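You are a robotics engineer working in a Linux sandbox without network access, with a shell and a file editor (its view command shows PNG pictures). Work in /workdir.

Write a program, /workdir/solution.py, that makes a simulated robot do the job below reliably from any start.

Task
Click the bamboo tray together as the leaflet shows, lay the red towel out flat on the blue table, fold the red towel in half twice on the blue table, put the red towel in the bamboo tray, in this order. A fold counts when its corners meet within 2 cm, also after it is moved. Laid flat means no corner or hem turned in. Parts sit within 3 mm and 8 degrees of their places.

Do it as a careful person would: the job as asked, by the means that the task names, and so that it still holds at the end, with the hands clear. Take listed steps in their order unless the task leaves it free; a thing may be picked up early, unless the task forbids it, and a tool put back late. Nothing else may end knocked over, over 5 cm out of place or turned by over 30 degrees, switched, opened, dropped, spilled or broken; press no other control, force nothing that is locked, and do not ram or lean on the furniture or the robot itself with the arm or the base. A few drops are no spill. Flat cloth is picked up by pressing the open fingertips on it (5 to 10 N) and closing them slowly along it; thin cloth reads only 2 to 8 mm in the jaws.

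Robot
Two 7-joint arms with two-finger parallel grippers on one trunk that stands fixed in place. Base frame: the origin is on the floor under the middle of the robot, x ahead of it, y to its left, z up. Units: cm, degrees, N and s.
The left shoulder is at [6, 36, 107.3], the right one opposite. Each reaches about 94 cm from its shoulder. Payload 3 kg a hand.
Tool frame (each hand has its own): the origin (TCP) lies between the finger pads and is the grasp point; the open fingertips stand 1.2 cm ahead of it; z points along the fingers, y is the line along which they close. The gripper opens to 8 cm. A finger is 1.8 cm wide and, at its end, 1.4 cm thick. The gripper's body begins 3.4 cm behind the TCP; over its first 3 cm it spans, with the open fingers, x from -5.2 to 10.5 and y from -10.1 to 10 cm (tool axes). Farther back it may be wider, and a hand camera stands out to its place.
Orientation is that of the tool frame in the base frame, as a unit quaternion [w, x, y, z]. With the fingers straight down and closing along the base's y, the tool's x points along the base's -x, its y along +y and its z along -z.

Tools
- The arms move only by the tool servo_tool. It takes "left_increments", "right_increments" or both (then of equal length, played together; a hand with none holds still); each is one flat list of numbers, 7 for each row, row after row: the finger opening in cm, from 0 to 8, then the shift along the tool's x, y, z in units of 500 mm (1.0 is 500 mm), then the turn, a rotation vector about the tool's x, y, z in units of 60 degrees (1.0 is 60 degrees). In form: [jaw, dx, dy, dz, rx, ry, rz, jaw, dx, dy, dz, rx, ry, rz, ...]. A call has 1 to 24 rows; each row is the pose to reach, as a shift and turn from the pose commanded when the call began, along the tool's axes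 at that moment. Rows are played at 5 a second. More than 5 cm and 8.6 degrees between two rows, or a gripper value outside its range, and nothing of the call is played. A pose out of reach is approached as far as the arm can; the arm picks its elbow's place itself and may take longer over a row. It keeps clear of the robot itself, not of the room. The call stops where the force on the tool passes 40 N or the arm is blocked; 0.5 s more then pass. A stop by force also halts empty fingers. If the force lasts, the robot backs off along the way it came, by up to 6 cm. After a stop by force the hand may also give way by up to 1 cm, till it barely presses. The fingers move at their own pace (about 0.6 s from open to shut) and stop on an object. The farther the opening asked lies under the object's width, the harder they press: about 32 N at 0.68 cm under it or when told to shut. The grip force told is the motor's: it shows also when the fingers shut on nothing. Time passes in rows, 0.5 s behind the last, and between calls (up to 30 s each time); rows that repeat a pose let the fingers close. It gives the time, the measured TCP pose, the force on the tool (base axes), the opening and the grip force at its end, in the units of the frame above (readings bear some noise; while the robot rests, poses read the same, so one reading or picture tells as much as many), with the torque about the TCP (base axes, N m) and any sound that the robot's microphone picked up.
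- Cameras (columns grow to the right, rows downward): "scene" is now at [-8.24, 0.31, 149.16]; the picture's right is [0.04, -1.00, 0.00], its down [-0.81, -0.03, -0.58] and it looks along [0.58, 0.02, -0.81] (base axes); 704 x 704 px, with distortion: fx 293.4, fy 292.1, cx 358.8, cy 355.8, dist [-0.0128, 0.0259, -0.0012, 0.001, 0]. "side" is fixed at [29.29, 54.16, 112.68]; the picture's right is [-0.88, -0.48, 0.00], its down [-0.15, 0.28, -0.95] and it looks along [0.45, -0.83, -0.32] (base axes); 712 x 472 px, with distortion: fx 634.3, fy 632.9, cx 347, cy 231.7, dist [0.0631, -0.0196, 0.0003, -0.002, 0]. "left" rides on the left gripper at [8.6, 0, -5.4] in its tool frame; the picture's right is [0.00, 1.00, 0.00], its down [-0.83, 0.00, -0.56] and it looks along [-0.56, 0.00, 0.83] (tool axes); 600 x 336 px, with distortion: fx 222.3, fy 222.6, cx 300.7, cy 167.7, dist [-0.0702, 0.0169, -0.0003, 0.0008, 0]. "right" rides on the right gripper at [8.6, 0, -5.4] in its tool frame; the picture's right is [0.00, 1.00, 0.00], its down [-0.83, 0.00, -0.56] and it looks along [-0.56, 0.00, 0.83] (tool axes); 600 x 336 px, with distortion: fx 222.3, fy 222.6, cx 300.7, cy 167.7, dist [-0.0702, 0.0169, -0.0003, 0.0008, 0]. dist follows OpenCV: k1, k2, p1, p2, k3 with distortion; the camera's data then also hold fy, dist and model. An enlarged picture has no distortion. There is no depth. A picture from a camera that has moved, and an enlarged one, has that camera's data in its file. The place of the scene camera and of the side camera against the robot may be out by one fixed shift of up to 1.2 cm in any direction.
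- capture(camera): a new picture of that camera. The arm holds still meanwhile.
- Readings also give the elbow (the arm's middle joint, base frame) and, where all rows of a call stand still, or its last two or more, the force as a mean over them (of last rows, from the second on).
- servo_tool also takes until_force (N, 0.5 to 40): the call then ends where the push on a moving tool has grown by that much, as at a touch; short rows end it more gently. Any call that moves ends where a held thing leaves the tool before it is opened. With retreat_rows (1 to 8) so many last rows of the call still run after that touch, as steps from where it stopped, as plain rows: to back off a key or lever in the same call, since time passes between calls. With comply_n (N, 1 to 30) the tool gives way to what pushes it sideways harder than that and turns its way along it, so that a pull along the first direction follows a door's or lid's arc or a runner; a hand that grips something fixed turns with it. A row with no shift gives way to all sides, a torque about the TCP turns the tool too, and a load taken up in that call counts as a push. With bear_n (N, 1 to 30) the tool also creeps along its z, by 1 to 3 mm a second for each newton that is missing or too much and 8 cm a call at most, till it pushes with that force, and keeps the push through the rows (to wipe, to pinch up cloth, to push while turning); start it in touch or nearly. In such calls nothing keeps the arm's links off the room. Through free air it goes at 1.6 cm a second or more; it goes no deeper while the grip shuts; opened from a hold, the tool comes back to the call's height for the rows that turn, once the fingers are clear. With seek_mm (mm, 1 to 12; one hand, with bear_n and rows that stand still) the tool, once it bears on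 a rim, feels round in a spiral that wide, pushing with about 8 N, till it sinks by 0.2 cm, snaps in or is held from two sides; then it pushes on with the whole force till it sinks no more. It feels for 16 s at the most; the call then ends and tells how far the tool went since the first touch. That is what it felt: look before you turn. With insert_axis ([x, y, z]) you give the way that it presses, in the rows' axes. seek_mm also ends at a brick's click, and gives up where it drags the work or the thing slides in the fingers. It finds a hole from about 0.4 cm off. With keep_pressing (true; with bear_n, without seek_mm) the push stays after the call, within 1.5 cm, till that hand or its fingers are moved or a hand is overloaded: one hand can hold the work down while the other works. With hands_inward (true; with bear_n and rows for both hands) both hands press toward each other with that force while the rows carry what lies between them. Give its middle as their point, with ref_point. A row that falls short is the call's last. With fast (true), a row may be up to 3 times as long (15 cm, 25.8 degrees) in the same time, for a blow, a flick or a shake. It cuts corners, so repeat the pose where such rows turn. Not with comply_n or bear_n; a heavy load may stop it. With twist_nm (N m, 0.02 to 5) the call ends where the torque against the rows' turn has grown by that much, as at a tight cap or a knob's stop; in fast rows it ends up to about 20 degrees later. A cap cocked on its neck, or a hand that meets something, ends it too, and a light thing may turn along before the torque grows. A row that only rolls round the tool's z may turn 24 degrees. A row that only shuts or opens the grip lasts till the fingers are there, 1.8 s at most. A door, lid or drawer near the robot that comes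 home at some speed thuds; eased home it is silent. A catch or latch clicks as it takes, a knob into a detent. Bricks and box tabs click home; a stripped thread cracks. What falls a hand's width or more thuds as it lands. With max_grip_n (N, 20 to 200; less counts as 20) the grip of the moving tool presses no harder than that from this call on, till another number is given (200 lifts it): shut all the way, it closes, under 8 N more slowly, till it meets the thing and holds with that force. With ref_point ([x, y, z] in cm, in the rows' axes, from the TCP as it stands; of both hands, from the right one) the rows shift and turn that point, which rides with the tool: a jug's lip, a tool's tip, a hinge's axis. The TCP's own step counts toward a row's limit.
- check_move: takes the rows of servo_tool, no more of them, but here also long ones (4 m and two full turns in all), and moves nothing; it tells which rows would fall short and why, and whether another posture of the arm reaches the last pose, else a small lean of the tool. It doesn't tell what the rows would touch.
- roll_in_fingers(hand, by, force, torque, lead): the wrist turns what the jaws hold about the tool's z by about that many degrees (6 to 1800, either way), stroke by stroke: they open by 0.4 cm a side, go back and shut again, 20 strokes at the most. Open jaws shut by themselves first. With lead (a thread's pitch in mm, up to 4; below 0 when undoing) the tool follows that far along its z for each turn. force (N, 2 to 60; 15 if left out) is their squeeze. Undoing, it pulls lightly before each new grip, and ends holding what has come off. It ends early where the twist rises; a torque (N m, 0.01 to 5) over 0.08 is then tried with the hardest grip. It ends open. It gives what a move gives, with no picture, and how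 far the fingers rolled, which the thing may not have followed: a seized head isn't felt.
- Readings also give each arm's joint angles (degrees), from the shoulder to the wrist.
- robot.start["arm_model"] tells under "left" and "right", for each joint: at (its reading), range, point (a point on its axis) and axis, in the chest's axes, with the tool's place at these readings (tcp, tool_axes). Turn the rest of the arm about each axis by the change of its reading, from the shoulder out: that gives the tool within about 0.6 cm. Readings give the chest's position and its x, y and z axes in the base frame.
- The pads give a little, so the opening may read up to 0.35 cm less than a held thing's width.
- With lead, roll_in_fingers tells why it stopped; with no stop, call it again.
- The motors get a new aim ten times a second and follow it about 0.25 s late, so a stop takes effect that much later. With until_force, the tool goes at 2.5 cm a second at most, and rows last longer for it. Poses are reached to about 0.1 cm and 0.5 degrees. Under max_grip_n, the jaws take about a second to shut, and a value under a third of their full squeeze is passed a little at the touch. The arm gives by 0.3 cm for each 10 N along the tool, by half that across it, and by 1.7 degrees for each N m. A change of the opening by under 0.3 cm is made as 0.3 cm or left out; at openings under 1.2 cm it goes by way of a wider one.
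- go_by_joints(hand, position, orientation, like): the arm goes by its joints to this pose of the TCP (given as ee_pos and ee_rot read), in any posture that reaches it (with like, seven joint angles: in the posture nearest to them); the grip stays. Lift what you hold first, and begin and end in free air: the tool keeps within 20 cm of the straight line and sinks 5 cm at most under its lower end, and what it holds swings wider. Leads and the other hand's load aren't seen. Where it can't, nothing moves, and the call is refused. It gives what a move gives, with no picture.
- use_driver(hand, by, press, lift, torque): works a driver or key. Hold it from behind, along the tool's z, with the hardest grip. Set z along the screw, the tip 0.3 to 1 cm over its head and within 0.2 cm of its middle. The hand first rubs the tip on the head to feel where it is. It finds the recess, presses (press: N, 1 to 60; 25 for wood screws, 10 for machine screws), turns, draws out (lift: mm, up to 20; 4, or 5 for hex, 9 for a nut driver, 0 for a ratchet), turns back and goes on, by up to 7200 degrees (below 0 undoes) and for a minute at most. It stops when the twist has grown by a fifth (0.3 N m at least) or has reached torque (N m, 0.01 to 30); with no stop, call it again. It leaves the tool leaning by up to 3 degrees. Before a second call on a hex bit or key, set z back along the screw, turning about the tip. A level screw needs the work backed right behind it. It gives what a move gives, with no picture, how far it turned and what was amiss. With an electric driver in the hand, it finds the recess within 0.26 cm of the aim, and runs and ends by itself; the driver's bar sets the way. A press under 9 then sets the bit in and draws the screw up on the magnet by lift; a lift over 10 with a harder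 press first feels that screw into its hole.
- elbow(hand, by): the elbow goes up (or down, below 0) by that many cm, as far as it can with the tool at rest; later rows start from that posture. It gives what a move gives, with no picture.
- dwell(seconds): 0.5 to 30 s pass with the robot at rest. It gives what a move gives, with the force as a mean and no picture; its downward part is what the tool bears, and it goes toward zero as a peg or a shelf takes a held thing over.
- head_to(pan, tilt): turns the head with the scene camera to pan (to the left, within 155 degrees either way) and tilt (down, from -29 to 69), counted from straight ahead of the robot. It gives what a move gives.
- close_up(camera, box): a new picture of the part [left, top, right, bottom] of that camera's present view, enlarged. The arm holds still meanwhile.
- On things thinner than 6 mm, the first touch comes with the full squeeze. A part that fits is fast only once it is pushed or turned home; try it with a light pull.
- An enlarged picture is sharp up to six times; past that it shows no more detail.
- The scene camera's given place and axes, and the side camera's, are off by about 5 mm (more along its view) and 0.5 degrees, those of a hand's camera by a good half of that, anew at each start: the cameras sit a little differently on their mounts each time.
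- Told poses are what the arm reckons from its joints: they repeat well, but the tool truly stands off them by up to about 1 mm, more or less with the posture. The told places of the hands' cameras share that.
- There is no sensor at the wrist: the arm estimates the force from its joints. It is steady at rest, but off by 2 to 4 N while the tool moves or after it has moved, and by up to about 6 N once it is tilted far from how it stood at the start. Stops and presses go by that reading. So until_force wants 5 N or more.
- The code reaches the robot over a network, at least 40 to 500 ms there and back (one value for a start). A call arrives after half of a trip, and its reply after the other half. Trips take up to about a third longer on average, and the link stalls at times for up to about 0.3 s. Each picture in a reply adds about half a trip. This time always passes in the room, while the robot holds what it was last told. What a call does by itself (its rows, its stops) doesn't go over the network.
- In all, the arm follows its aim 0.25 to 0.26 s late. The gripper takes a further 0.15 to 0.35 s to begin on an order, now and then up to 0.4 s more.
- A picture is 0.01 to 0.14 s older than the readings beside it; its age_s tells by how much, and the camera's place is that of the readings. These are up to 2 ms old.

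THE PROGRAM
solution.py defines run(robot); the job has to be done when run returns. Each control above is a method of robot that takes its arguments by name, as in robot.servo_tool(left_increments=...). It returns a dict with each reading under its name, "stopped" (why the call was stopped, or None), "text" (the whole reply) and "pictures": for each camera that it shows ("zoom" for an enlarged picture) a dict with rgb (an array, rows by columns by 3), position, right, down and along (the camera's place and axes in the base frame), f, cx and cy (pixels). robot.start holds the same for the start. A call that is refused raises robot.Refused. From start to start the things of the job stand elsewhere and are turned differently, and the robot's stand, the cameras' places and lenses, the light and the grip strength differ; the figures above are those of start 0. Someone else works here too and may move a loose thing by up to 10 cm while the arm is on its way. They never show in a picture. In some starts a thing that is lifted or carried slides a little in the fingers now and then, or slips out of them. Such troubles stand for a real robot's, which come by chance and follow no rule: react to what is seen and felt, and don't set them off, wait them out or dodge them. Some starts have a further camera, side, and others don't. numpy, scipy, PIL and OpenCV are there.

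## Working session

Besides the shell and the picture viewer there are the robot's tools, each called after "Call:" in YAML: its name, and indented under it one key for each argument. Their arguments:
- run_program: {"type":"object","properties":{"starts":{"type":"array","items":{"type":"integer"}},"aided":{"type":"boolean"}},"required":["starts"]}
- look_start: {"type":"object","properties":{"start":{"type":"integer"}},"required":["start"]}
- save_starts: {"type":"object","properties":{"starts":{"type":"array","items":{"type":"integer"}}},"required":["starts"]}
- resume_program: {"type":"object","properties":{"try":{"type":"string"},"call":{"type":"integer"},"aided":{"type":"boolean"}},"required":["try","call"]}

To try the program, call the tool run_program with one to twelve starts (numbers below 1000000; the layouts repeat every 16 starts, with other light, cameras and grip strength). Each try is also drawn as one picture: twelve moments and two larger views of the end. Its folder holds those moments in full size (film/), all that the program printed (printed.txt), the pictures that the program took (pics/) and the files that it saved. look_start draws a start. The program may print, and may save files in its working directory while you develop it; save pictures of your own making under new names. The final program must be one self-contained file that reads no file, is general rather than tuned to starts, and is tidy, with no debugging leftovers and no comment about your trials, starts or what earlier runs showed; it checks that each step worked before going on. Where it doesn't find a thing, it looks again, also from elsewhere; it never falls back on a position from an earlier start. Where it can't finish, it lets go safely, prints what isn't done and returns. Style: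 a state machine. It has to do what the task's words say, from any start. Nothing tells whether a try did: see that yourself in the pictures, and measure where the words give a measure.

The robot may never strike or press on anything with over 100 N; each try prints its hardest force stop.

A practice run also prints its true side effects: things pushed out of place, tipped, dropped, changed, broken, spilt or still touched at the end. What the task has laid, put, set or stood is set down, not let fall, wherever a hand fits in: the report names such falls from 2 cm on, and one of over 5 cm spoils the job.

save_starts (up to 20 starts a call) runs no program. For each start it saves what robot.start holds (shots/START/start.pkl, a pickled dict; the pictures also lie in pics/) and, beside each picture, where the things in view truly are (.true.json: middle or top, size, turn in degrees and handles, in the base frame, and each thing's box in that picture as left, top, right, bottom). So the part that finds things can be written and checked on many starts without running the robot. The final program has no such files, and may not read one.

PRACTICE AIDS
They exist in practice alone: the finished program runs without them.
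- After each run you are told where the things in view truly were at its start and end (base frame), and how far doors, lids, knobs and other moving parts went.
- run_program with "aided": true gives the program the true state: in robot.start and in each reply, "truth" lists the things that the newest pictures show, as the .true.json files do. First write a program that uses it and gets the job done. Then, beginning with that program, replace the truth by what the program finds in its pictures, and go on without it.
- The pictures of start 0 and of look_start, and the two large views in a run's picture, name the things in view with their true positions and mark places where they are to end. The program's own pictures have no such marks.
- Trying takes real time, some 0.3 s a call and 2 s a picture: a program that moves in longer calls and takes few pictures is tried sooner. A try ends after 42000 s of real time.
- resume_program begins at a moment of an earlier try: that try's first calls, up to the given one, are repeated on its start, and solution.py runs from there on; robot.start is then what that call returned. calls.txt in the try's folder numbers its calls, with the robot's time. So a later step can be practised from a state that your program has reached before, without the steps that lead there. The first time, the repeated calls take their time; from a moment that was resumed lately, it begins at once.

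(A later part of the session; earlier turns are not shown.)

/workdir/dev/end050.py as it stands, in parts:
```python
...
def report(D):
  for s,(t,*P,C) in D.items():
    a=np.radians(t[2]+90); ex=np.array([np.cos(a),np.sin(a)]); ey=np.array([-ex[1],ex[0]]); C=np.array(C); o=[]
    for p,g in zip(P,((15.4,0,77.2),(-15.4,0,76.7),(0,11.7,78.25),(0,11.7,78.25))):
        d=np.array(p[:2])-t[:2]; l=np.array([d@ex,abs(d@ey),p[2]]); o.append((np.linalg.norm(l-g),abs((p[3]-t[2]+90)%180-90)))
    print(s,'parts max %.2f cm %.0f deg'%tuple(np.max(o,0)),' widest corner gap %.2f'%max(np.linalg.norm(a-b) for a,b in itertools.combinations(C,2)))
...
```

Call:
run_program:
  starts: [460,461,462,463,464,465,466,467,468,469,470,471]
  aided: false

```text
start 460: the program ran to its end; ended at 481 s after 255 calls; force stops 0; side effects: none; picture: runs/057_start460/film.png
truly, at the start (base frame, cm): bamboo tray middle [65.8, -38.8, 75.7], turned 168.0 degrees; back board middle [78.6, -11.7, 76.6], turned -56.0 degrees; name block middle [48.2, 6.2, 76.1], turned -33.0 degrees; black side rail middle [64.0, 1.1, 74.8], turned 69.0 degrees; black side rail middle [62.1, -9.8, 74.8], turned -104.0 degrees; red towel middle [65.4, 23.8, 74.2], its own corners [[56.3, -5.3, 74.1], [89.8, 4.9, 74.1], [74.6, 52.5, 74.1], [40.9, 41.7, 74.1]], 100% lying open; blue table top [76.5, 0.0, 74.0], turned -90.0 degrees; bamboo tray top [65.8, -38.8, 74.6], turned 168.0 degrees
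truly, at the end (base frame, cm): bamboo tray middle [54.7, -25.7, 75.7], turned -179.0 degrees; back board middle [55.0, -41.1, 77.2], turned 1.0 degrees; name block middle [54.6, -10.3, 76.7], turned 0.0 degrees; black side rail middle [66.4, -25.5, 78.2], turned 1.0 degrees; black side rail middle [43.0, -25.9, 78.2], turned -179.0 degrees; red towel middle [53.6, -25.4, 75.1], its own corners [[44.3, -14.3, 75.0], [44.2, -14.1, 74.9], [44.3, -14.1, 74.7], [45.2, -14.0, 75.2]], 27% lying open; blue table top [76.5, 0.0, 74.0], turned -90.0 degrees; bamboo tray top [54.7, -25.7, 74.6], turned -179.0 degrees
align: what the hand held has slipped out of it

start 461: the program ran to its end; ended at 603 s after 295 calls; force stops 0; side effects: none; picture: runs/057_start461/film.png
truly, at the start (base frame, cm): bamboo tray middle [68.3, -33.5, 75.7], turned -17.0 degrees; back board middle [77.5, -0.6, 76.6], turned -86.0 degrees; name block middle [74.1, 3.6, 76.1], turned 92.0 degrees; black side rail middle [56.3, 10.6, 74.8], turned -84.0 degrees; black side rail middle [56.9, -6.3, 74.8], turned -111.0 degrees; red towel middle [64.0, 25.1, 75.9], its own corners [[54.6, 35.2, 76.2], [56.1, 15.4, 74.1], [75.0, 17.8, 74.5], [75.1, 31.8, 74.1]], 23% lying open; blue table top [76.5, 5.0, 74.0], turned -90.0 degrees; bamboo tray top [68.3, -33.5, 74.6], turned -17.0 degrees; leaflet middle [90.5, 8.6, 87.3], turned -91.0 degrees
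truly, at the end (base frame, cm): bamboo tray middle [55.0, -24.2, 75.7], turned -1.0 degrees; back board middle [55.3, -8.7, 77.2], turned -1.0 degrees; name block middle [54.9, -39.5, 76.7], turned 0.0 degrees; black side rail middle [43.3, -24.0, 78.2], turned 179.0 degrees; black side rail middle [66.7, -24.3, 78.2], turned 179.0 degrees; red towel middle [53.4, -24.2, 75.0], its own corners [[45.1, -12.0, 74.7], [46.0, -12.0, 75.2], [45.4, -12.7, 75.1], [45.0, -12.6, 74.9]], 27% lying open; blue table top [76.5, 5.0, 74.0], turned -90.0 degrees; bamboo tray top [55.0, -24.2, 74.6], turned -1.0 degrees
pick: what the hand held has slipped out of it

start 462: the program ran to its end; ended at 681 s after 311 calls; force stops 0; side effects: none; picture: runs/057_start462/film.png
truly, at the start (base frame, cm): bamboo tray middle [75.2, -42.1, 75.7], turned 173.0 degrees; back board middle [83.8, -10.7, 76.6], turned -94.0 degrees; name block middle [72.6, -15.4, 76.1], turned 92.0 degrees; black side rail middle [58.5, -4.8, 74.8], turned 95.0 degrees; black side rail middle [61.2, -18.7, 74.8], turned -97.0 degrees; red towel middle [66.2, 19.3, 74.1], its own corners [[42.5, 3.4, 69.2], [71.2, -10.8, 74.1], [92.2, 34.5, 74.1], [59.8, 49.0, 74.1]], 100% lying open; blue table top [81.5, -5.0, 74.0], turned -90.0 degrees; bamboo tray top [75.2, -42.1, 74.6], turned 173.0 degrees
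truly, at the end (base frame, cm): bamboo tray middle [59.7, -21.8, 75.7], turned -179.0 degrees; back board middle [59.9, -37.3, 77.2], turned -179.0 degrees; name block middle [59.5, -6.5, 76.7], turned 0.0 degrees; black side rail middle [71.4, -21.7, 78.2], turned 1.0 degrees; black side rail middle [48.0, -22.0, 78.2], turned -179.0 degrees; red towel middle [58.2, -21.9, 75.1], its own corners [[49.2, -10.8, 74.9], [49.4, -10.5, 74.9], [49.3, -10.5, 74.7], [49.9, -10.5, 75.2]], 26% lying open; blue table top [81.5, -5.0, 74.0], turned -90.0 degrees; bamboo tray top [59.7, -21.8, 74.6], turned -179.0 degrees
pick: what the hand held has slipped out of it
align: what the hand held has slipped out of it
align: what the hand held has slipped out of it

start 463: the program ran to its end; ended at 623 s after 280 calls; force stops 0; side effects: none; picture: runs/057_start463/film.png
truly, at the start (base frame, cm): bamboo tray middle [67.3, -50.5, 75.7], turned -105.0 degrees; back board middle [76.5, -15.5, 76.6], turned -115.0 degrees; name block middle [62.4, -28.2, 76.1], turned 123.0 degrees; black side rail middle [52.8, -10.2, 74.8], turned 79.0 degrees; black side rail middle [48.9, -25.7, 74.8], turned 131.0 degrees; red towel middle [64.0, 5.0, 75.9], its own corners [[54.7, 15.1, 76.2], [56.1, -4.6, 74.1], [75.0, -2.3, 74.5], [75.1, 11.8, 74.1]], 23% lying open; blue table top [76.5, -15.0, 74.0], turned -90.0 degrees; bamboo tray top [67.3, -50.5, 74.6], turned -105.0 degrees
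truly, at the end (base frame, cm): bamboo tray middle [54.7, -23.4, 75.7], turned -179.0 degrees; back board middle [55.1, -38.8, 77.2], turned -178.0 degrees; name block middle [54.4, -8.0, 76.7], turned -179.0 degrees; black side rail middle [66.4, -23.2, 78.2], turned -179.0 degrees; black side rail middle [43.0, -23.6, 78.2], turned -179.0 degrees; red towel middle [53.4, -23.5, 75.0], its own corners [[44.6, -11.6, 74.7], [44.9, -12.0, 75.0], [44.7, -12.4, 75.0], [44.5, -12.3, 74.8]], 26% lying open; blue table top [76.5, -15.0, 74.0], turned -90.0 degrees; bamboo tray top [54.7, -23.4, 74.6], turned -179.0 degrees

start 464: the program ran to its end; ended at 525 s after 253 calls; force stops 0; side effects: none; picture: runs/057_start464/film.png
truly, at the start (base frame, cm): bamboo tray middle [73.0, -53.0, 75.7], turned -104.0 degrees; back board middle [76.8, -27.6, 76.6], turned -92.0 degrees; name block middle [67.9, -29.5, 76.1], turned -69.0 degrees; black side rail middle [76.1, -12.9, 74.8], turned -117.0 degrees; black side rail middle [51.1, -20.6, 74.8], turned -170.0 degrees; red towel middle [68.8, 11.5, 74.1], its own corners [[49.5, -12.9, 74.1], [84.3, -14.3, 76.0], [87.9, 34.9, 74.1], [52.5, 37.0, 74.1]], 100% lying open; blue table top [81.5, -15.0, 74.0], turned -90.0 degrees; bamboo tray top [73.0, -53.0, 74.6], turned -104.0 degrees; leaflet middle [96.3, -13.3, 87.3], turned -94.0 degrees
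truly, at the end (base frame, cm): bamboo tray middle [60.2, -21.9, 75.7], turned -179.0 degrees; back board middle [60.3, -37.3, 77.2], turned -179.0 degrees; name block middle [59.9, -6.5, 76.7], turned 0.0 degrees; black side rail middle [71.9, -21.7, 78.2], turned 1.0 degrees; black side rail middle [48.5, -22.0, 78.2], turned -179.0 degrees; red towel middle [58.3, -21.7, 75.1], its own corners [[49.5, -10.2, 75.0], [49.4, -10.2, 74.9], [49.7, -10.2, 74.7], [50.6, -10.1, 75.2]], 26% lying open; blue table top [81.5, -15.0, 74.0], turned -90.0 degrees; bamboo tray top [60.2, -21.9, 74.6], turned -179.0 degrees

start 465: the program ran to its end; ended at 489 s after 239 calls; force stops 0; side effects: none; picture: runs/057_start465/film.png
truly, at the start (base frame, cm): bamboo tray middle [58.2, -40.5, 75.7], turned 73.0 degrees; back board middle [66.3, -9.3, 76.7], turned -92.0 degrees; name block middle [56.6, -13.0, 76.1], turned -89.0 degrees; black side rail middle [74.2, -6.9, 74.8], turned 10.0 degrees; black side rail middle [40.4, -14.1, 75.7], turned -119.0 degrees; red towel middle [53.7, 18.4, 74.1], its own corners [[31.8, -3.6, 74.1], [66.9, -8.9, 74.1], [75.3, 39.5, 74.1], [40.2, 45.7, 74.1]], 100% lying open; blue table top [66.5, -5.0, 74.0], turned -90.0 degrees; bamboo tray top [58.2, -40.5, 74.6], turned 73.0 degrees
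truly, at the end (base frame, cm): bamboo tray middle [50.0, -32.9, 75.7], turned -1.0 degrees; back board middle [50.3, -17.5, 77.2], turned 179.0 degrees; name block middle [49.8, -48.3, 76.7], turned 179.0 degrees; black side rail middle [38.3, -32.7, 78.2], turned -1.0 degrees; black side rail middle [61.7, -33.1, 78.2], turned 179.0 degrees; red towel middle [49.2, -32.8, 75.1], its own corners [[40.6, -21.0, 74.9], [40.8, -21.2, 74.8], [41.4, -20.9, 74.7], [40.7, -20.8, 75.0]], 26% lying open; blue table top [66.5, -5.0, 74.0], turned -90.0 degrees; bamboo tray top [50.0, -32.9, 74.6], turned -1.0 degrees
fold_again: the hands do not get through with the towel

start 466: the program ran to its end; ended at 520 s after 227 calls; force stops 0; side effects: none; picture: runs/057_start466/film.png
truly, at the start (base frame, cm): bamboo tray middle [66.9, -37.5, 75.7], turned 35.0 degrees; back board middle [64.8, -7.1, 76.6], turned -109.0 degrees; name block middle [71.9, -3.6, 76.2], turned -118.0 degrees; black side rail middle [50.4, -4.5, 74.8], turned 86.0 degrees; black side rail middle [49.9, -11.4, 74.8], turned 86.0 degrees; red towel middle [63.8, 24.8, 74.1], its own corners [[45.8, -0.7, 74.1], [81.2, -0.6, 74.1], [81.4, 49.2, 74.1], [45.9, 49.3, 74.1]], 100% lying open; blue table top [76.5, 0.0, 74.0], turned -90.0 degrees; bamboo tray top [66.9, -37.5, 74.6], turned 35.0 degrees
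truly, at the end (base frame, cm): bamboo tray middle [54.9, -25.4, 75.7], turned -1.0 degrees; back board middle [55.1, -10.0, 77.2], turned 179.0 degrees; name block middle [54.8, -40.8, 76.7], turned -180.0 degrees; black side rail middle [66.6, -25.5, 78.2], turned -1.0 degrees; black side rail middle [43.2, -25.3, 78.2], turned -1.0 degrees; red towel middle [53.3, -25.3, 75.1], its own corners [[44.3, -13.9, 74.9], [44.9, -13.7, 74.9], [44.8, -13.7, 74.7], [45.5, -13.6, 75.2]], 26% lying open; blue table top [76.5, 0.0, 74.0], turned -90.0 degrees; bamboo tray top [54.9, -25.4, 74.6], turned -1.0 degrees

start 467: the program ran to its end; ended at 537 s after 277 calls; force stops 0; side effects: none; picture: runs/057_start467/film.png
truly, at the start (base frame, cm): bamboo tray middle [64.5, -40.5, 75.7], turned 79.0 degrees; back board middle [78.5, -9.9, 76.6], turned -61.0 degrees; name block middle [50.6, -4.5, 76.2], turned -173.0 degrees; black side rail middle [58.4, -17.8, 74.8], turned -100.0 degrees; red towel middle [64.2, 21.8, 74.2], its own corners [[52.9, -6.9, 74.1], [86.9, 1.2, 74.4], [75.5, 49.8, 74.1], [41.0, 41.4, 74.1]], 100% lying open; blue table top [76.5, -5.0, 74.0], turned -90.0 degrees; bamboo tray top [64.5, -40.5, 74.6], turned 79.0 degrees; leaflet middle [94.9, -18.5, 87.3], turned -90.0 degrees
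truly, at the end (base frame, cm): bamboo tray middle [54.8, -25.4, 75.7], turned 0.0 degrees; back board middle [54.9, -10.0, 77.2], turned 179.0 degrees; name block middle [54.7, -40.8, 76.7], turned -180.0 degrees; black side rail middle [66.5, -25.5, 78.2], turned 0.0 degrees; black side rail middle [43.1, -25.3, 78.2], turned 0.0 degrees; red towel middle [53.9, -25.1, 75.0], its own corners [[45.0, -13.8, 75.0], [44.8, -13.7, 74.9], [45.2, -13.8, 74.7], [45.4, -13.7, 75.2]], 27% lying open; blue table top [76.5, -5.0, 74.0], turned -90.0 degrees; bamboo tray top [54.8, -25.4, 74.6], turned 0.0 degrees
pick: the rail is not squarely in the fingers

start 468: the program ran to its end; ended at 878 s after 394 calls; force stops 0; side effects: none; picture: runs/057_start468/film.png
truly, at the start (base frame, cm): bamboo tray middle [60.2, -40.1, 75.7], turned 30.0 degrees; back board middle [67.3, -5.2, 76.6], turned -83.0 degrees; name block middle [72.2, -3.0, 76.1], turned -103.0 degrees; black side rail middle [46.3, -0.1, 74.8], turned -93.0 degrees; black side rail middle [57.2, -9.5, 74.8], turned 180.0 degrees; red towel middle [59.0, 20.1, 75.9], its own corners [[49.6, 30.2, 76.2], [51.1, 10.4, 74.1], [70.0, 12.7, 74.5], [70.1, 26.8, 74.1]], 23% lying open; blue table top [71.5, 0.0, 74.0], turned -90.0 degrees; bamboo tray top [60.2, -40.1, 74.6], turned 30.0 degrees
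truly, at the end (base frame, cm): bamboo tray middle [49.9, -30.3, 75.7], turned 0.0 degrees; back board middle [50.1, -14.9, 77.2], turned 180.0 degrees; name block middle [49.9, -45.7, 76.7], turned -180.0 degrees; black side rail middle [38.2, -30.2, 78.2], turned 179.0 degrees; black side rail middle [61.6, -30.4, 78.2], turned 0.0 degrees; red towel middle [49.1, -29.9, 75.0], its own corners [[40.2, -18.6, 75.0], [39.9, -18.7, 74.9], [40.1, -18.9, 74.7], [40.3, -18.5, 75.4]], 26% lying open; blue table top [71.5, 0.0, 74.0], turned -90.0 degrees; bamboo tray top [49.9, -30.3, 74.6], turned 0.0 degrees

start 469: the program ran to its end; ended at 567 s after 293 calls; force stops 1, the hardest at 40 N; side effects: none; picture: runs/057_start469/film.png
truly, at the start (base frame, cm): bamboo tray middle [57.3, -37.8, 75.7], turned 75.0 degrees; back board middle [73.8, -6.5, 76.6], turned -96.0 degrees; name block middle [67.5, -9.2, 76.1], turned -56.0 degrees; black side rail middle [49.1, -0.9, 74.8], turned -136.0 degrees; black side rail middle [54.4, -14.7, 74.8], turned 115.0 degrees; red towel middle [57.6, 24.2, 74.1], its own corners [[47.7, -5.0, 75.8], [81.3, 4.8, 75.2], [67.5, 52.7, 74.1], [33.5, 42.6, 73.8]], 100% lying open; blue table top [71.5, 0.0, 74.0], turned -90.0 degrees; bamboo tray top [57.3, -37.8, 74.6], turned 75.0 degrees; leaflet middle [91.1, 0.8, 87.3], turned -85.0 degrees
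truly, at the end (base frame, cm): bamboo tray middle [50.1, -28.5, 75.7], turned -1.0 degrees; back board middle [50.5, -13.1, 77.2], turned 178.0 degrees; name block middle [49.8, -43.9, 76.7], turned 179.0 degrees; black side rail middle [61.8, -28.8, 78.2], turned -2.0 degrees; black side rail middle [38.4, -28.2, 78.2], turned 179.0 degrees; red towel middle [48.8, -28.2, 75.1], its own corners [[39.9, -16.5, 75.0], [39.9, -16.8, 74.9], [40.1, -16.9, 74.7], [41.0, -16.3, 75.2]], 28% lying open; blue table top [71.5, 0.0, 74.0], turned -90.0 degrees; bamboo tray top [50.1, -28.5, 74.6], turned -1.0 degrees
pick: what the hand held has slipped out of it
stand_up: what the hand held has slipped out of it
pick: the fingers do not get down round the rail

start 470: the program ran to its end; ended at 975 s after 423 calls; force stops 0; side effects: none; picture: runs/057_start470/film.png
truly, at the start (base frame, cm): bamboo tray middle [71.5, -47.8, 75.7], turned 87.0 degrees; back board middle [75.6, -14.5, 76.6], turned -64.0 degrees; name block middle [59.4, -23.1, 76.1], turned -168.0 degrees; black side rail middle [68.0, 1.6, 74.8], turned -95.0 degrees; black side rail middle [59.7, -13.1, 74.8], turned 65.0 degrees; red towel middle [64.0, 15.1, 75.9], its own corners [[54.6, 25.2, 76.2], [56.1, 5.4, 74.1], [75.0, 7.8, 74.5], [75.1, 21.8, 74.1]], 23% lying open; blue table top [76.5, -5.0, 74.0], turned -90.0 degrees; bamboo tray top [71.5, -47.8, 74.6], turned 87.0 degrees; leaflet middle [92.9, 1.9, 87.3], turned -83.0 degrees
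truly, at the end (base frame, cm): bamboo tray middle [54.8, -24.0, 75.7], turned -1.0 degrees; back board middle [55.0, -8.6, 77.2], turned 179.0 degrees; name block middle [54.7, -39.5, 76.7], turned 179.0 degrees; black side rail middle [43.1, -23.9, 78.2], turned -1.0 degrees; black side rail middle [66.5, -24.2, 78.2], turned 179.0 degrees; red towel middle [50.2, -30.4, 76.5], its own corners [[44.0, -17.4, 76.1], [45.3, -18.4, 76.2], [45.5, -18.6, 75.9], [44.9, -19.9, 78.1]], 21% lying open; blue table top [76.5, -5.0, 74.0], turned -90.0 degrees; bamboo tray top [54.8, -24.0, 74.6], turned -1.0 degrees
insert: the board has not gone down into its slot
pick: the rail is not squarely in the fingers
align: what the hand held has slipped out of it
pick: what the hand held has slipped out of it
pick: what the hand held has slipped out of it
Not done: put it in the tray.

start 471: the program ran to its end; ended at 555 s after 270 calls; force stops 0; side effects: none; picture: runs/057_start471/film.png
truly, at the start (base frame, cm): bamboo tray middle [56.5, -39.9, 75.7], turned 6.0 degrees; back board middle [71.9, -5.4, 76.6], turned -70.0 degrees; name block middle [62.8, -3.0, 76.1], turned 10.0 degrees; black side rail middle [57.9, -12.4, 74.8], turned -43.0 degrees; black side rail middle [48.9, 0.1, 74.8], turned -88.0 degrees; red towel middle [59.0, 15.0, 75.9], its own corners [[49.7, 25.1, 76.2], [51.1, 5.4, 74.1], [70.0, 7.7, 74.5], [70.1, 21.8, 74.1]], 23% lying open; blue table top [71.5, -5.0, 74.0], turned -90.0 degrees; bamboo tray top [56.5, -39.9, 74.6], turned 6.0 degrees; leaflet middle [89.5, -12.6, 87.3], turned -82.0 degrees
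truly, at the end (base frame, cm): bamboo tray middle [49.9, -27.7, 75.7], turned -1.0 degrees; back board middle [50.2, -12.3, 77.2], turned 179.0 degrees; name block middle [49.7, -43.1, 76.7], turned -1.0 degrees; black side rail middle [61.6, -27.9, 78.2], turned -1.0 degrees; black side rail middle [38.3, -27.4, 78.2], turned 179.0 degrees; red towel middle [48.6, -27.5, 75.0], its own corners [[40.1, -15.8, 74.7], [40.7, -15.4, 75.2], [40.1, -16.0, 75.2], [40.1, -16.1, 74.9]], 27% lying open; blue table top [71.5, -5.0, 74.0], turned -90.0 degrees; bamboo tray top [49.9, -27.7, 74.6], turned -1.0 degrees
```

```bash
cd /workdir; cmp solution.py final_050.py && echo same
cat > dev/end057.py <<'E'
from end050 import report
D={
460:([54.7,-25.7,-179],[55.0,-41.1,77.2,1],[54.6,-10.3,76.7,0],[66.4,-25.5,78.2,1],[43.0,-25.9,78.2,-179],[[44.3,-14.3,75.0],[44.2,-14.1,74.9],[44.3,-14.1,74.7],[45.2,-14.0,75.2]]),
461:([55.0,-24.2,-1],[55.3,-8.7,77.2,-1],[54.9,-39.5,76.7,0],[43.3,-24.0,78.2,179],[66.7,-24.3,78.2,179],[[45.1,-12.0,74.7],[46.0,-12.0,75.2],[45.4,-12.7,75.1],[45.0,-12.6,74.9]]),
462:([59.7,-21.8,-179],[59.9,-37.3,77.2,-179],[59.5,-6.5,76.7,0],[71.4,-21.7,78.2,1],[48.0,-22.0,78.2,-179],[[49.2,-10.8,74.9],[49.4,-10.5,74.9],[49.3,-10.5,74.7],[49.9,-10.5,75.2]]),
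463:([54.7,-23.4,-179],[55.1,-38.8,77.2,-178],[54.4,-8.0,76.7,-179],[66.4,-23.2,78.2,-179],[43.0,-23.6,78.2,-179],[[44.6,-11.6,74.7],[44.9,-12.0,75.0],[44.7,-12.4,75.0],[44.5,-12.3,74.8]]),
464:([60.2,-21.9,-179],[60.3,-37.3,77.2,-179],[59.9,-6.5,76.7,0],[71.9,-21.7,78.2,1],[48.5,-22.0,78.2,-179],[[49.5,-10.2,75.0],[49.4,-10.2,74.9],[49.7,-10.2,74.7],[50.6,-10.1,75.2]]),
465:([50.0,-32.9,-1],[50.3,-17.5,77.2,179],[49.8,-48.3,76.7,179],[38.3,-32.7,78.2,-1],[61.7,-33.1,78.2,179],[[40.6,-21.0,74.9],[40.8,-21.2,74.8],[41.4,-20.9,74.7],[40.7,-20.8,75.0]]),
466:([54.9,-25.4,-1],[55.1,-10.0,77.2,179],[54.8,-40.8,76.7,-180],[66.6,-25.5,78.2,-1],[43.2,-25.3,78.2,-1],[[44.3,-13.9,74.9],[44.9,-13.7,74.9],[44.8,-13.7,74.7],[45.5,-13.6,75.2]]),
467:([54.8,-25.4,0],[54.9,-10.0,77.2,179],[54.7,-40.8,76.7,-180],[66.5,-25.5,78.2,0],[43.1,-25.3,78.2,0],[[45.0,-13.8,75.0],[44.8,-13.7,74.9],[45.2,-13.8,74.7],[45.4,-13.7,75.2]]),
468:([49.9,-30.3,0],[50.1,-14.9,77.2,180],[49.9,-45.7,76.7,-180],[38.2,-30.2,78.2,179],[61.6,-30.4,78.2,0],[[40.2,-18.6,75.0],[39.9,-18.7,74.9],[40.1,-18.9,74.7],[40.3,-18.5,75.4]]),
469:([50.1,-28.5,-1],[50.5,-13.1,77.2,178],[49.8,-43.9,76.7,179],[61.8,-28.8,78.2,-2],[38.4,-28.2,78.2,179],[[39.9,-16.5,75.0],[39.9,-16.8,74.9],[40.1,-16.9,74.7],[41.0,-16.3,75.2]]),
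470:([54.8,-24.0,-1],[55.0,-8.6,77.2,179],[54.7,-39.5,76.7,179],[43.1,-23.9,78.2,-1],[66.5,-24.2,78.2,179],[[44.0,-17.4,76.1],[45.3,-18.4,76.2],[45.5,-18.6,75.9],[44.9,-19.9,78.1]]),
471:([49.9,-27.7,-1],[50.2,-12.3,77.2,179],[49.7,-43.1,76.7,-1],[61.6,-27.9,78.2,-1],[38.3,-27.4,78.2,179],[[40.1,-15.8,74.7],[40.7,-15.4,75.2],[40.1,-16.0,75.2],[40.1,-16.1,74.9]])}
report(D)
E
cd dev; python3 end057.py; cd ..; ls runs/057_start470 runs/057_start470/film; ls runs/057_start470/pics | tail -30; tail -50 runs/057_start470/calls.txt | cut -c1-220; cat runs/057_start470/printed.txt
```

```text
same
460 parts max 0.17 cm 1 deg  widest corner gap 1.05
461 parts max 0.19 cm 1 deg  widest corner gap 1.20
462 parts max 0.12 cm 1 deg  widest corner gap 0.82
463 parts max 0.13 cm 1 deg  widest corner gap 0.86
464 parts max 0.17 cm 1 deg  widest corner gap 1.24
465 parts max 0.07 cm 0 deg  widest corner gap 0.83
466 parts max 0.17 cm 1 deg  widest corner gap 1.27
467 parts max 0.11 cm 1 deg  widest corner gap 0.67
468 parts max 0.20 cm 1 deg  widest corner gap 0.83
469 parts max 0.13 cm 1 deg  widest corner gap 1.24
470 parts max 0.20 cm 0 deg  widest corner gap 3.33
471 parts max 0.15 cm 0 deg  widest corner gap 0.97
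runs/057_start470:
calls.txt
film
film.png
pics
printed.txt
solution.py

runs/057_start470/film:
00_0s.png
01_35s.png
02_84s.png
03_109s.png
04_158s.png
05_224s.png
06_316s.png
07_440s.png
08_612s.png
09_717s.png
10_842s.png
11_975s.png
392_zoom.json
392_zoom.png
398_zoom.json
398_zoom.png
405_zoom.json
405_zoom.png
411_zoom.json
411_zoom.png
417_zoom.json
417_zoom.png
429_zoom.json
429_zoom.png
431_zoom.json
431_zoom.png
437_zoom.json
437_zoom.png
444_zoom.json
444_zoom.png
445_zoom.json
445_zoom.png
448_zoom.json
448_zoom.png
456_zoom.json
456_zoom.png
458_zoom.json
458_zoom.png
459_zoom.json
459_zoom.png
474_zoom.json
474_zoom.png
374 853.6 s servo_tool
375 856.7 s servo_tool
376 859.2 s servo_tool
377 864.0 s servo_tool
378 864.4 s close_up
379 866.5 s servo_tool
380 866.9 s close_up
381 871.2 s servo_tool
382 872.7 s servo_tool
383 874.4 s servo_tool
384 877.3 s servo_tool
385 880.0 s servo_tool
386 880.4 s close_up
387 884.0 s servo_tool
388 886.9 s servo_tool
389 890.5 s servo_tool
390 891.7 s servo_tool
391 894.5 s servo_tool
392 894.9 s close_up
393 895.5 s close_up
394 899.6 s servo_tool
395 900.9 s dwell
396 901.3 s close_up
397 903.6 s servo_tool
398 906.4 s servo_tool
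399 908.7 s servo_tool
400 913.6 s servo_tool
401 915.7 s servo_tool
402 918.1 s servo_tool
403 919.5 s dwell
404 919.8 s close_up
405 923.5 s servo_tool
406 923.8 s close_up
407 924.5 s close_up
408 929.0 s servo_tool
409 933.1 s servo_tool
410 934.5 s go_by_joints
411 937.5 s go_by_joints
412 941.8 s servo_tool
413 944.4 s servo_tool
414 945.7 s servo_tool
415 951.6 s servo_tool
416 955.4 s servo_tool
417 962.0 s servo_tool
418 964.7 s servo_tool
419 968.0 s servo_tool
420 969.5 s go_by_joints
421 969.9 s close_up
422 971.8 s servo_tool
423 974.3 s servo_tool
insert: the board has not gone down into its slot
pick: the rail is not squarely in the fingers
align: what the hand held has slipped out of it
pick: what the hand held has slipped out of it
pick: what the hand held has slipped out of it
Not done: put it in the tray.
```

View /workdir/runs/057_start470/film.png

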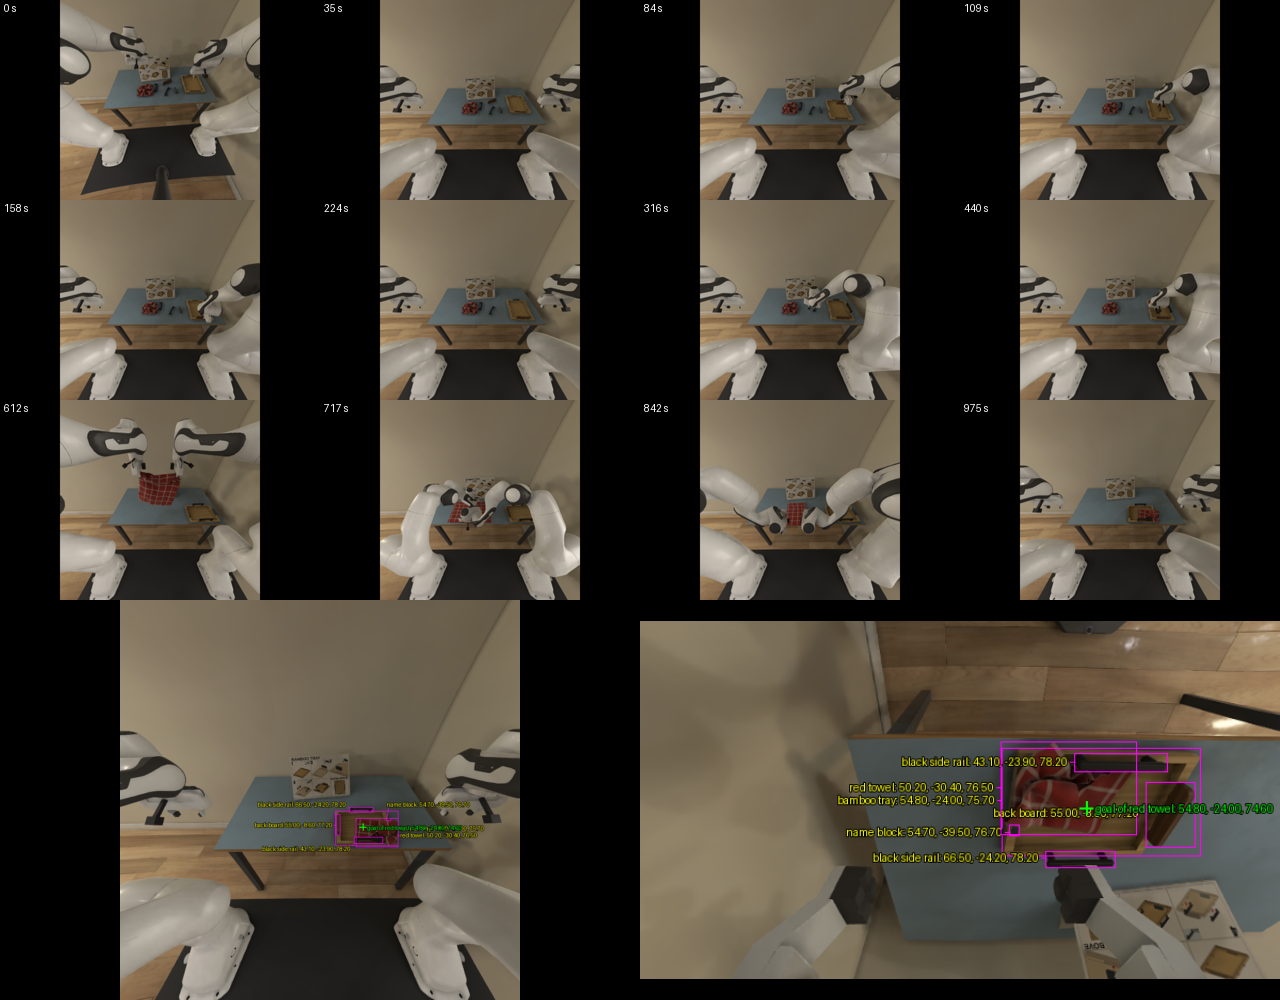

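```bash
cd /workdir; cat dev/seq.py; cat dev/stages.py; ls src; wc -l src/*; cd dev; python3 seq.py ../runs/057_start470 12 2>&1 | tail -3
```

```text
import sys,glob,json,numpy as np,cv2
from PIL import Image
exec(open('stages.py').read().split('rows=[]')[0].split('"""')[2])
T=[]
for f in sorted(glob.glob(f'/workdir/runs/{sys.argv[1]}/pics/*zoom*.png')):
    n=int(f.split('/')[-1][:3])
    if n<int(sys.argv[2]): continue
    t,c=top(f,22,88,-40,50,0.4)
    if c['position'][2]<135 or c['position'][0]>15: continue
    t=np.ascontiguousarray(np.clip(t*(100/max(20,np.percentile(t,70))),0,255).astype('u1')); cv2.putText(t,str(n),(2,14),0,0.5,(255,255,0),1); T.append(t)
while len(T)%7: T.append(0*T[0])
Image.fromarray(np.vstack([np.hstack(T[i:i+7]) for i in range(0,len(T),7)])).save('m.png'); print(len(T))
"""stages.py RUN: the last flat look, the first look after fold 1, after fold 2, and the end, seen from above"""
import sys,glob,json,numpy as np,cv2
from PIL import Image
def top(f,x0=28,x1=92,y0=-52,y1=56,s=0.25):
    c=json.load(open(f[:-3]+'json')); c=c.get('camera',c) if isinstance(c.get('camera',None),dict) else c
    im=np.array(Image.open(f).convert('RGB'))
    X,Y=np.meshgrid(np.arange(x1,x0,-s),np.arange(y1,y0,-s),indexing='ij'); P=np.stack([X,Y,0*X+74],-1)-c['position']
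    z=P@np.array(c['along']); u=P@np.array(c['right'])/z*c['f']+c['cx']; v=P@np.array(c['down'])/z*c['f']+c['cy']
    return cv2.remap(im,u.astype('f'),v.astype('f'),cv2.INTER_CUBIC),c
rows=[]
for run in sorted(glob.glob(f'/workdir/runs/{sys.argv[1]}_start*')):
    if len(sys.argv)>2 and run.split('start')[1] not in sys.argv[2:]: continue
    seq=[]
    for f in sorted(glob.glob(run+'/pics/*zoom*.png')):
        t,c=top(f)
        if c['position'][2]<135 or c['position'][0]>15: continue
        l=np.log(cv2.GaussianBlur(t.astype('f'),(0,0),1)+2); red=((l[...,0]-l[...,1])-(l[...,1]-l[...,2])>0.42).astype('u1')
        red=cv2.morphologyEx(cv2.morphologyEx(red,cv2.MORPH_OPEN,np.ones((3,3))),cv2.MORPH_CLOSE,np.ones((9,9)))
        seq.append((f,red.sum()/16/(49.9*35.4),t,red))
    k=max(i for i,q in enumerate(seq) if q[1]>0.85)
    print(run[-3:],' '.join('%.2f'%q[1] for q in seq[max(0,k-3):]),seq[k][0].split('/')[-1])
    tiles=[]
    for i in (k,k+1):
        _,a,t,red=seq[i]; r,cc=np.nonzero(red); r0,c0=int(np.median(r)),int(np.median(cc)); w=(125 if i==k else 75)
        t=np.pad(t,((130,130),(130,130),(0,0)))[r0+130-105:r0+130+105,c0+130-w:c0+130+w]
        tiles.append(np.clip(t*(110/np.percentile(t,60)),0,255).astype('u1'))
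    t=np.ascontiguousarray(np.hstack(tiles)); cv2.putText(t,run[-3:],(2,14),0,0.5,(255,255,0),1); rows.append(t)
while len(rows)%3: rows.append(0*rows[0])
Image.fromarray(np.vstack([np.hstack(rows[i:i+3]) for i in range(0,len(rows),3)])).resize((1560,273*len(rows)//3),Image.LANCZOS).save('/workdir/dev/stages.png')
a_geo.py
b_shapes.py
c_view.py
d_find.py
e_arms.py
f_eyes.py
g_place.py
h_assembly.py
i_towel.py
z_job.py
    99 src/a_geo.py
   109 src/b_shapes.py
   212 src/c_view.py
   154 src/d_find.py
   224 src/e_arms.py
    39 src/f_eyes.py
   141 src/g_place.py
   417 src/h_assembly.py
   648 src/i_towel.py
    61 src/z_job.py
  2104 total
42
```

```bash
cd /workdir; cat src/z_job.py
```

```text
# ---------------------------------------------------------------- the job

ATTEMPTS = 12                   # how often one step is tried


class Job(Assembly, Laundry):
    """The state machine: each state is a method that gives the next state, or None at the end."""

    calibrated = False

    def carry_on(self):
        """Go on with the first step that is not done yet."""
        if not self.calibrated:
            return self.look_round
        if len(self.seated) < len(SITES):
            return self.find_parts
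        return self.check_stowed if self.laid_in else self.clear_table

    def recover(self):
        """Put down what the hands hold and take them out of the way."""
        if len(self.seated) == len(SITES):
            self.put_towel_down()
        else:
            self.put_part_down()
            if self.loose and self.loose[0][0] == self.kind and self.arms.pose("right")[2, 3] < TOP + 30:
                return self.find_again
        self.arms.park(jaw=8.0)
        return self.carry_on

    def give_up(self):
        """Say what is left to do, and leave the work in a safe state."""
        steps = [f"click in the {kind}" for k, (kind, _) in enumerate(SITES) if k not in self.seated]
        steps += ["lay the towel flat", "fold it", "fold it again", "put it in the tray"][self.folds + bool(self.folds):]
        print("Not done: " + ", ".join(steps) + ".")
        try:
            self.recover()
            self.arms.park()
        except (Trouble, self.arms.robot.Refused) as trouble:
            print(f"The hands could not be taken clear: {trouble}")

    def work(self):
        state, visits = self.carry_on, collections.Counter()
        while state:
            key = state.__name__, len(self.seated), self.folds
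            visits[key] += state not in (self.carry_on, self.judge_towel, self.smooth)
            if state not in (self.carry_on, self.judge_towel): log("==", *key)  #DEV
            if V.over(self): return  #DEV
            if visits[key] > ATTEMPTS:
                return self.give_up()
            try:
                state = state()
            except (Trouble, self.arms.robot.Refused) as trouble:
                print(f"{state.__name__}: {trouble}")
                log("TROUBLE", trouble)  #DEV
                state = self.recover


def run(robot):
    Job(robot).work()
```

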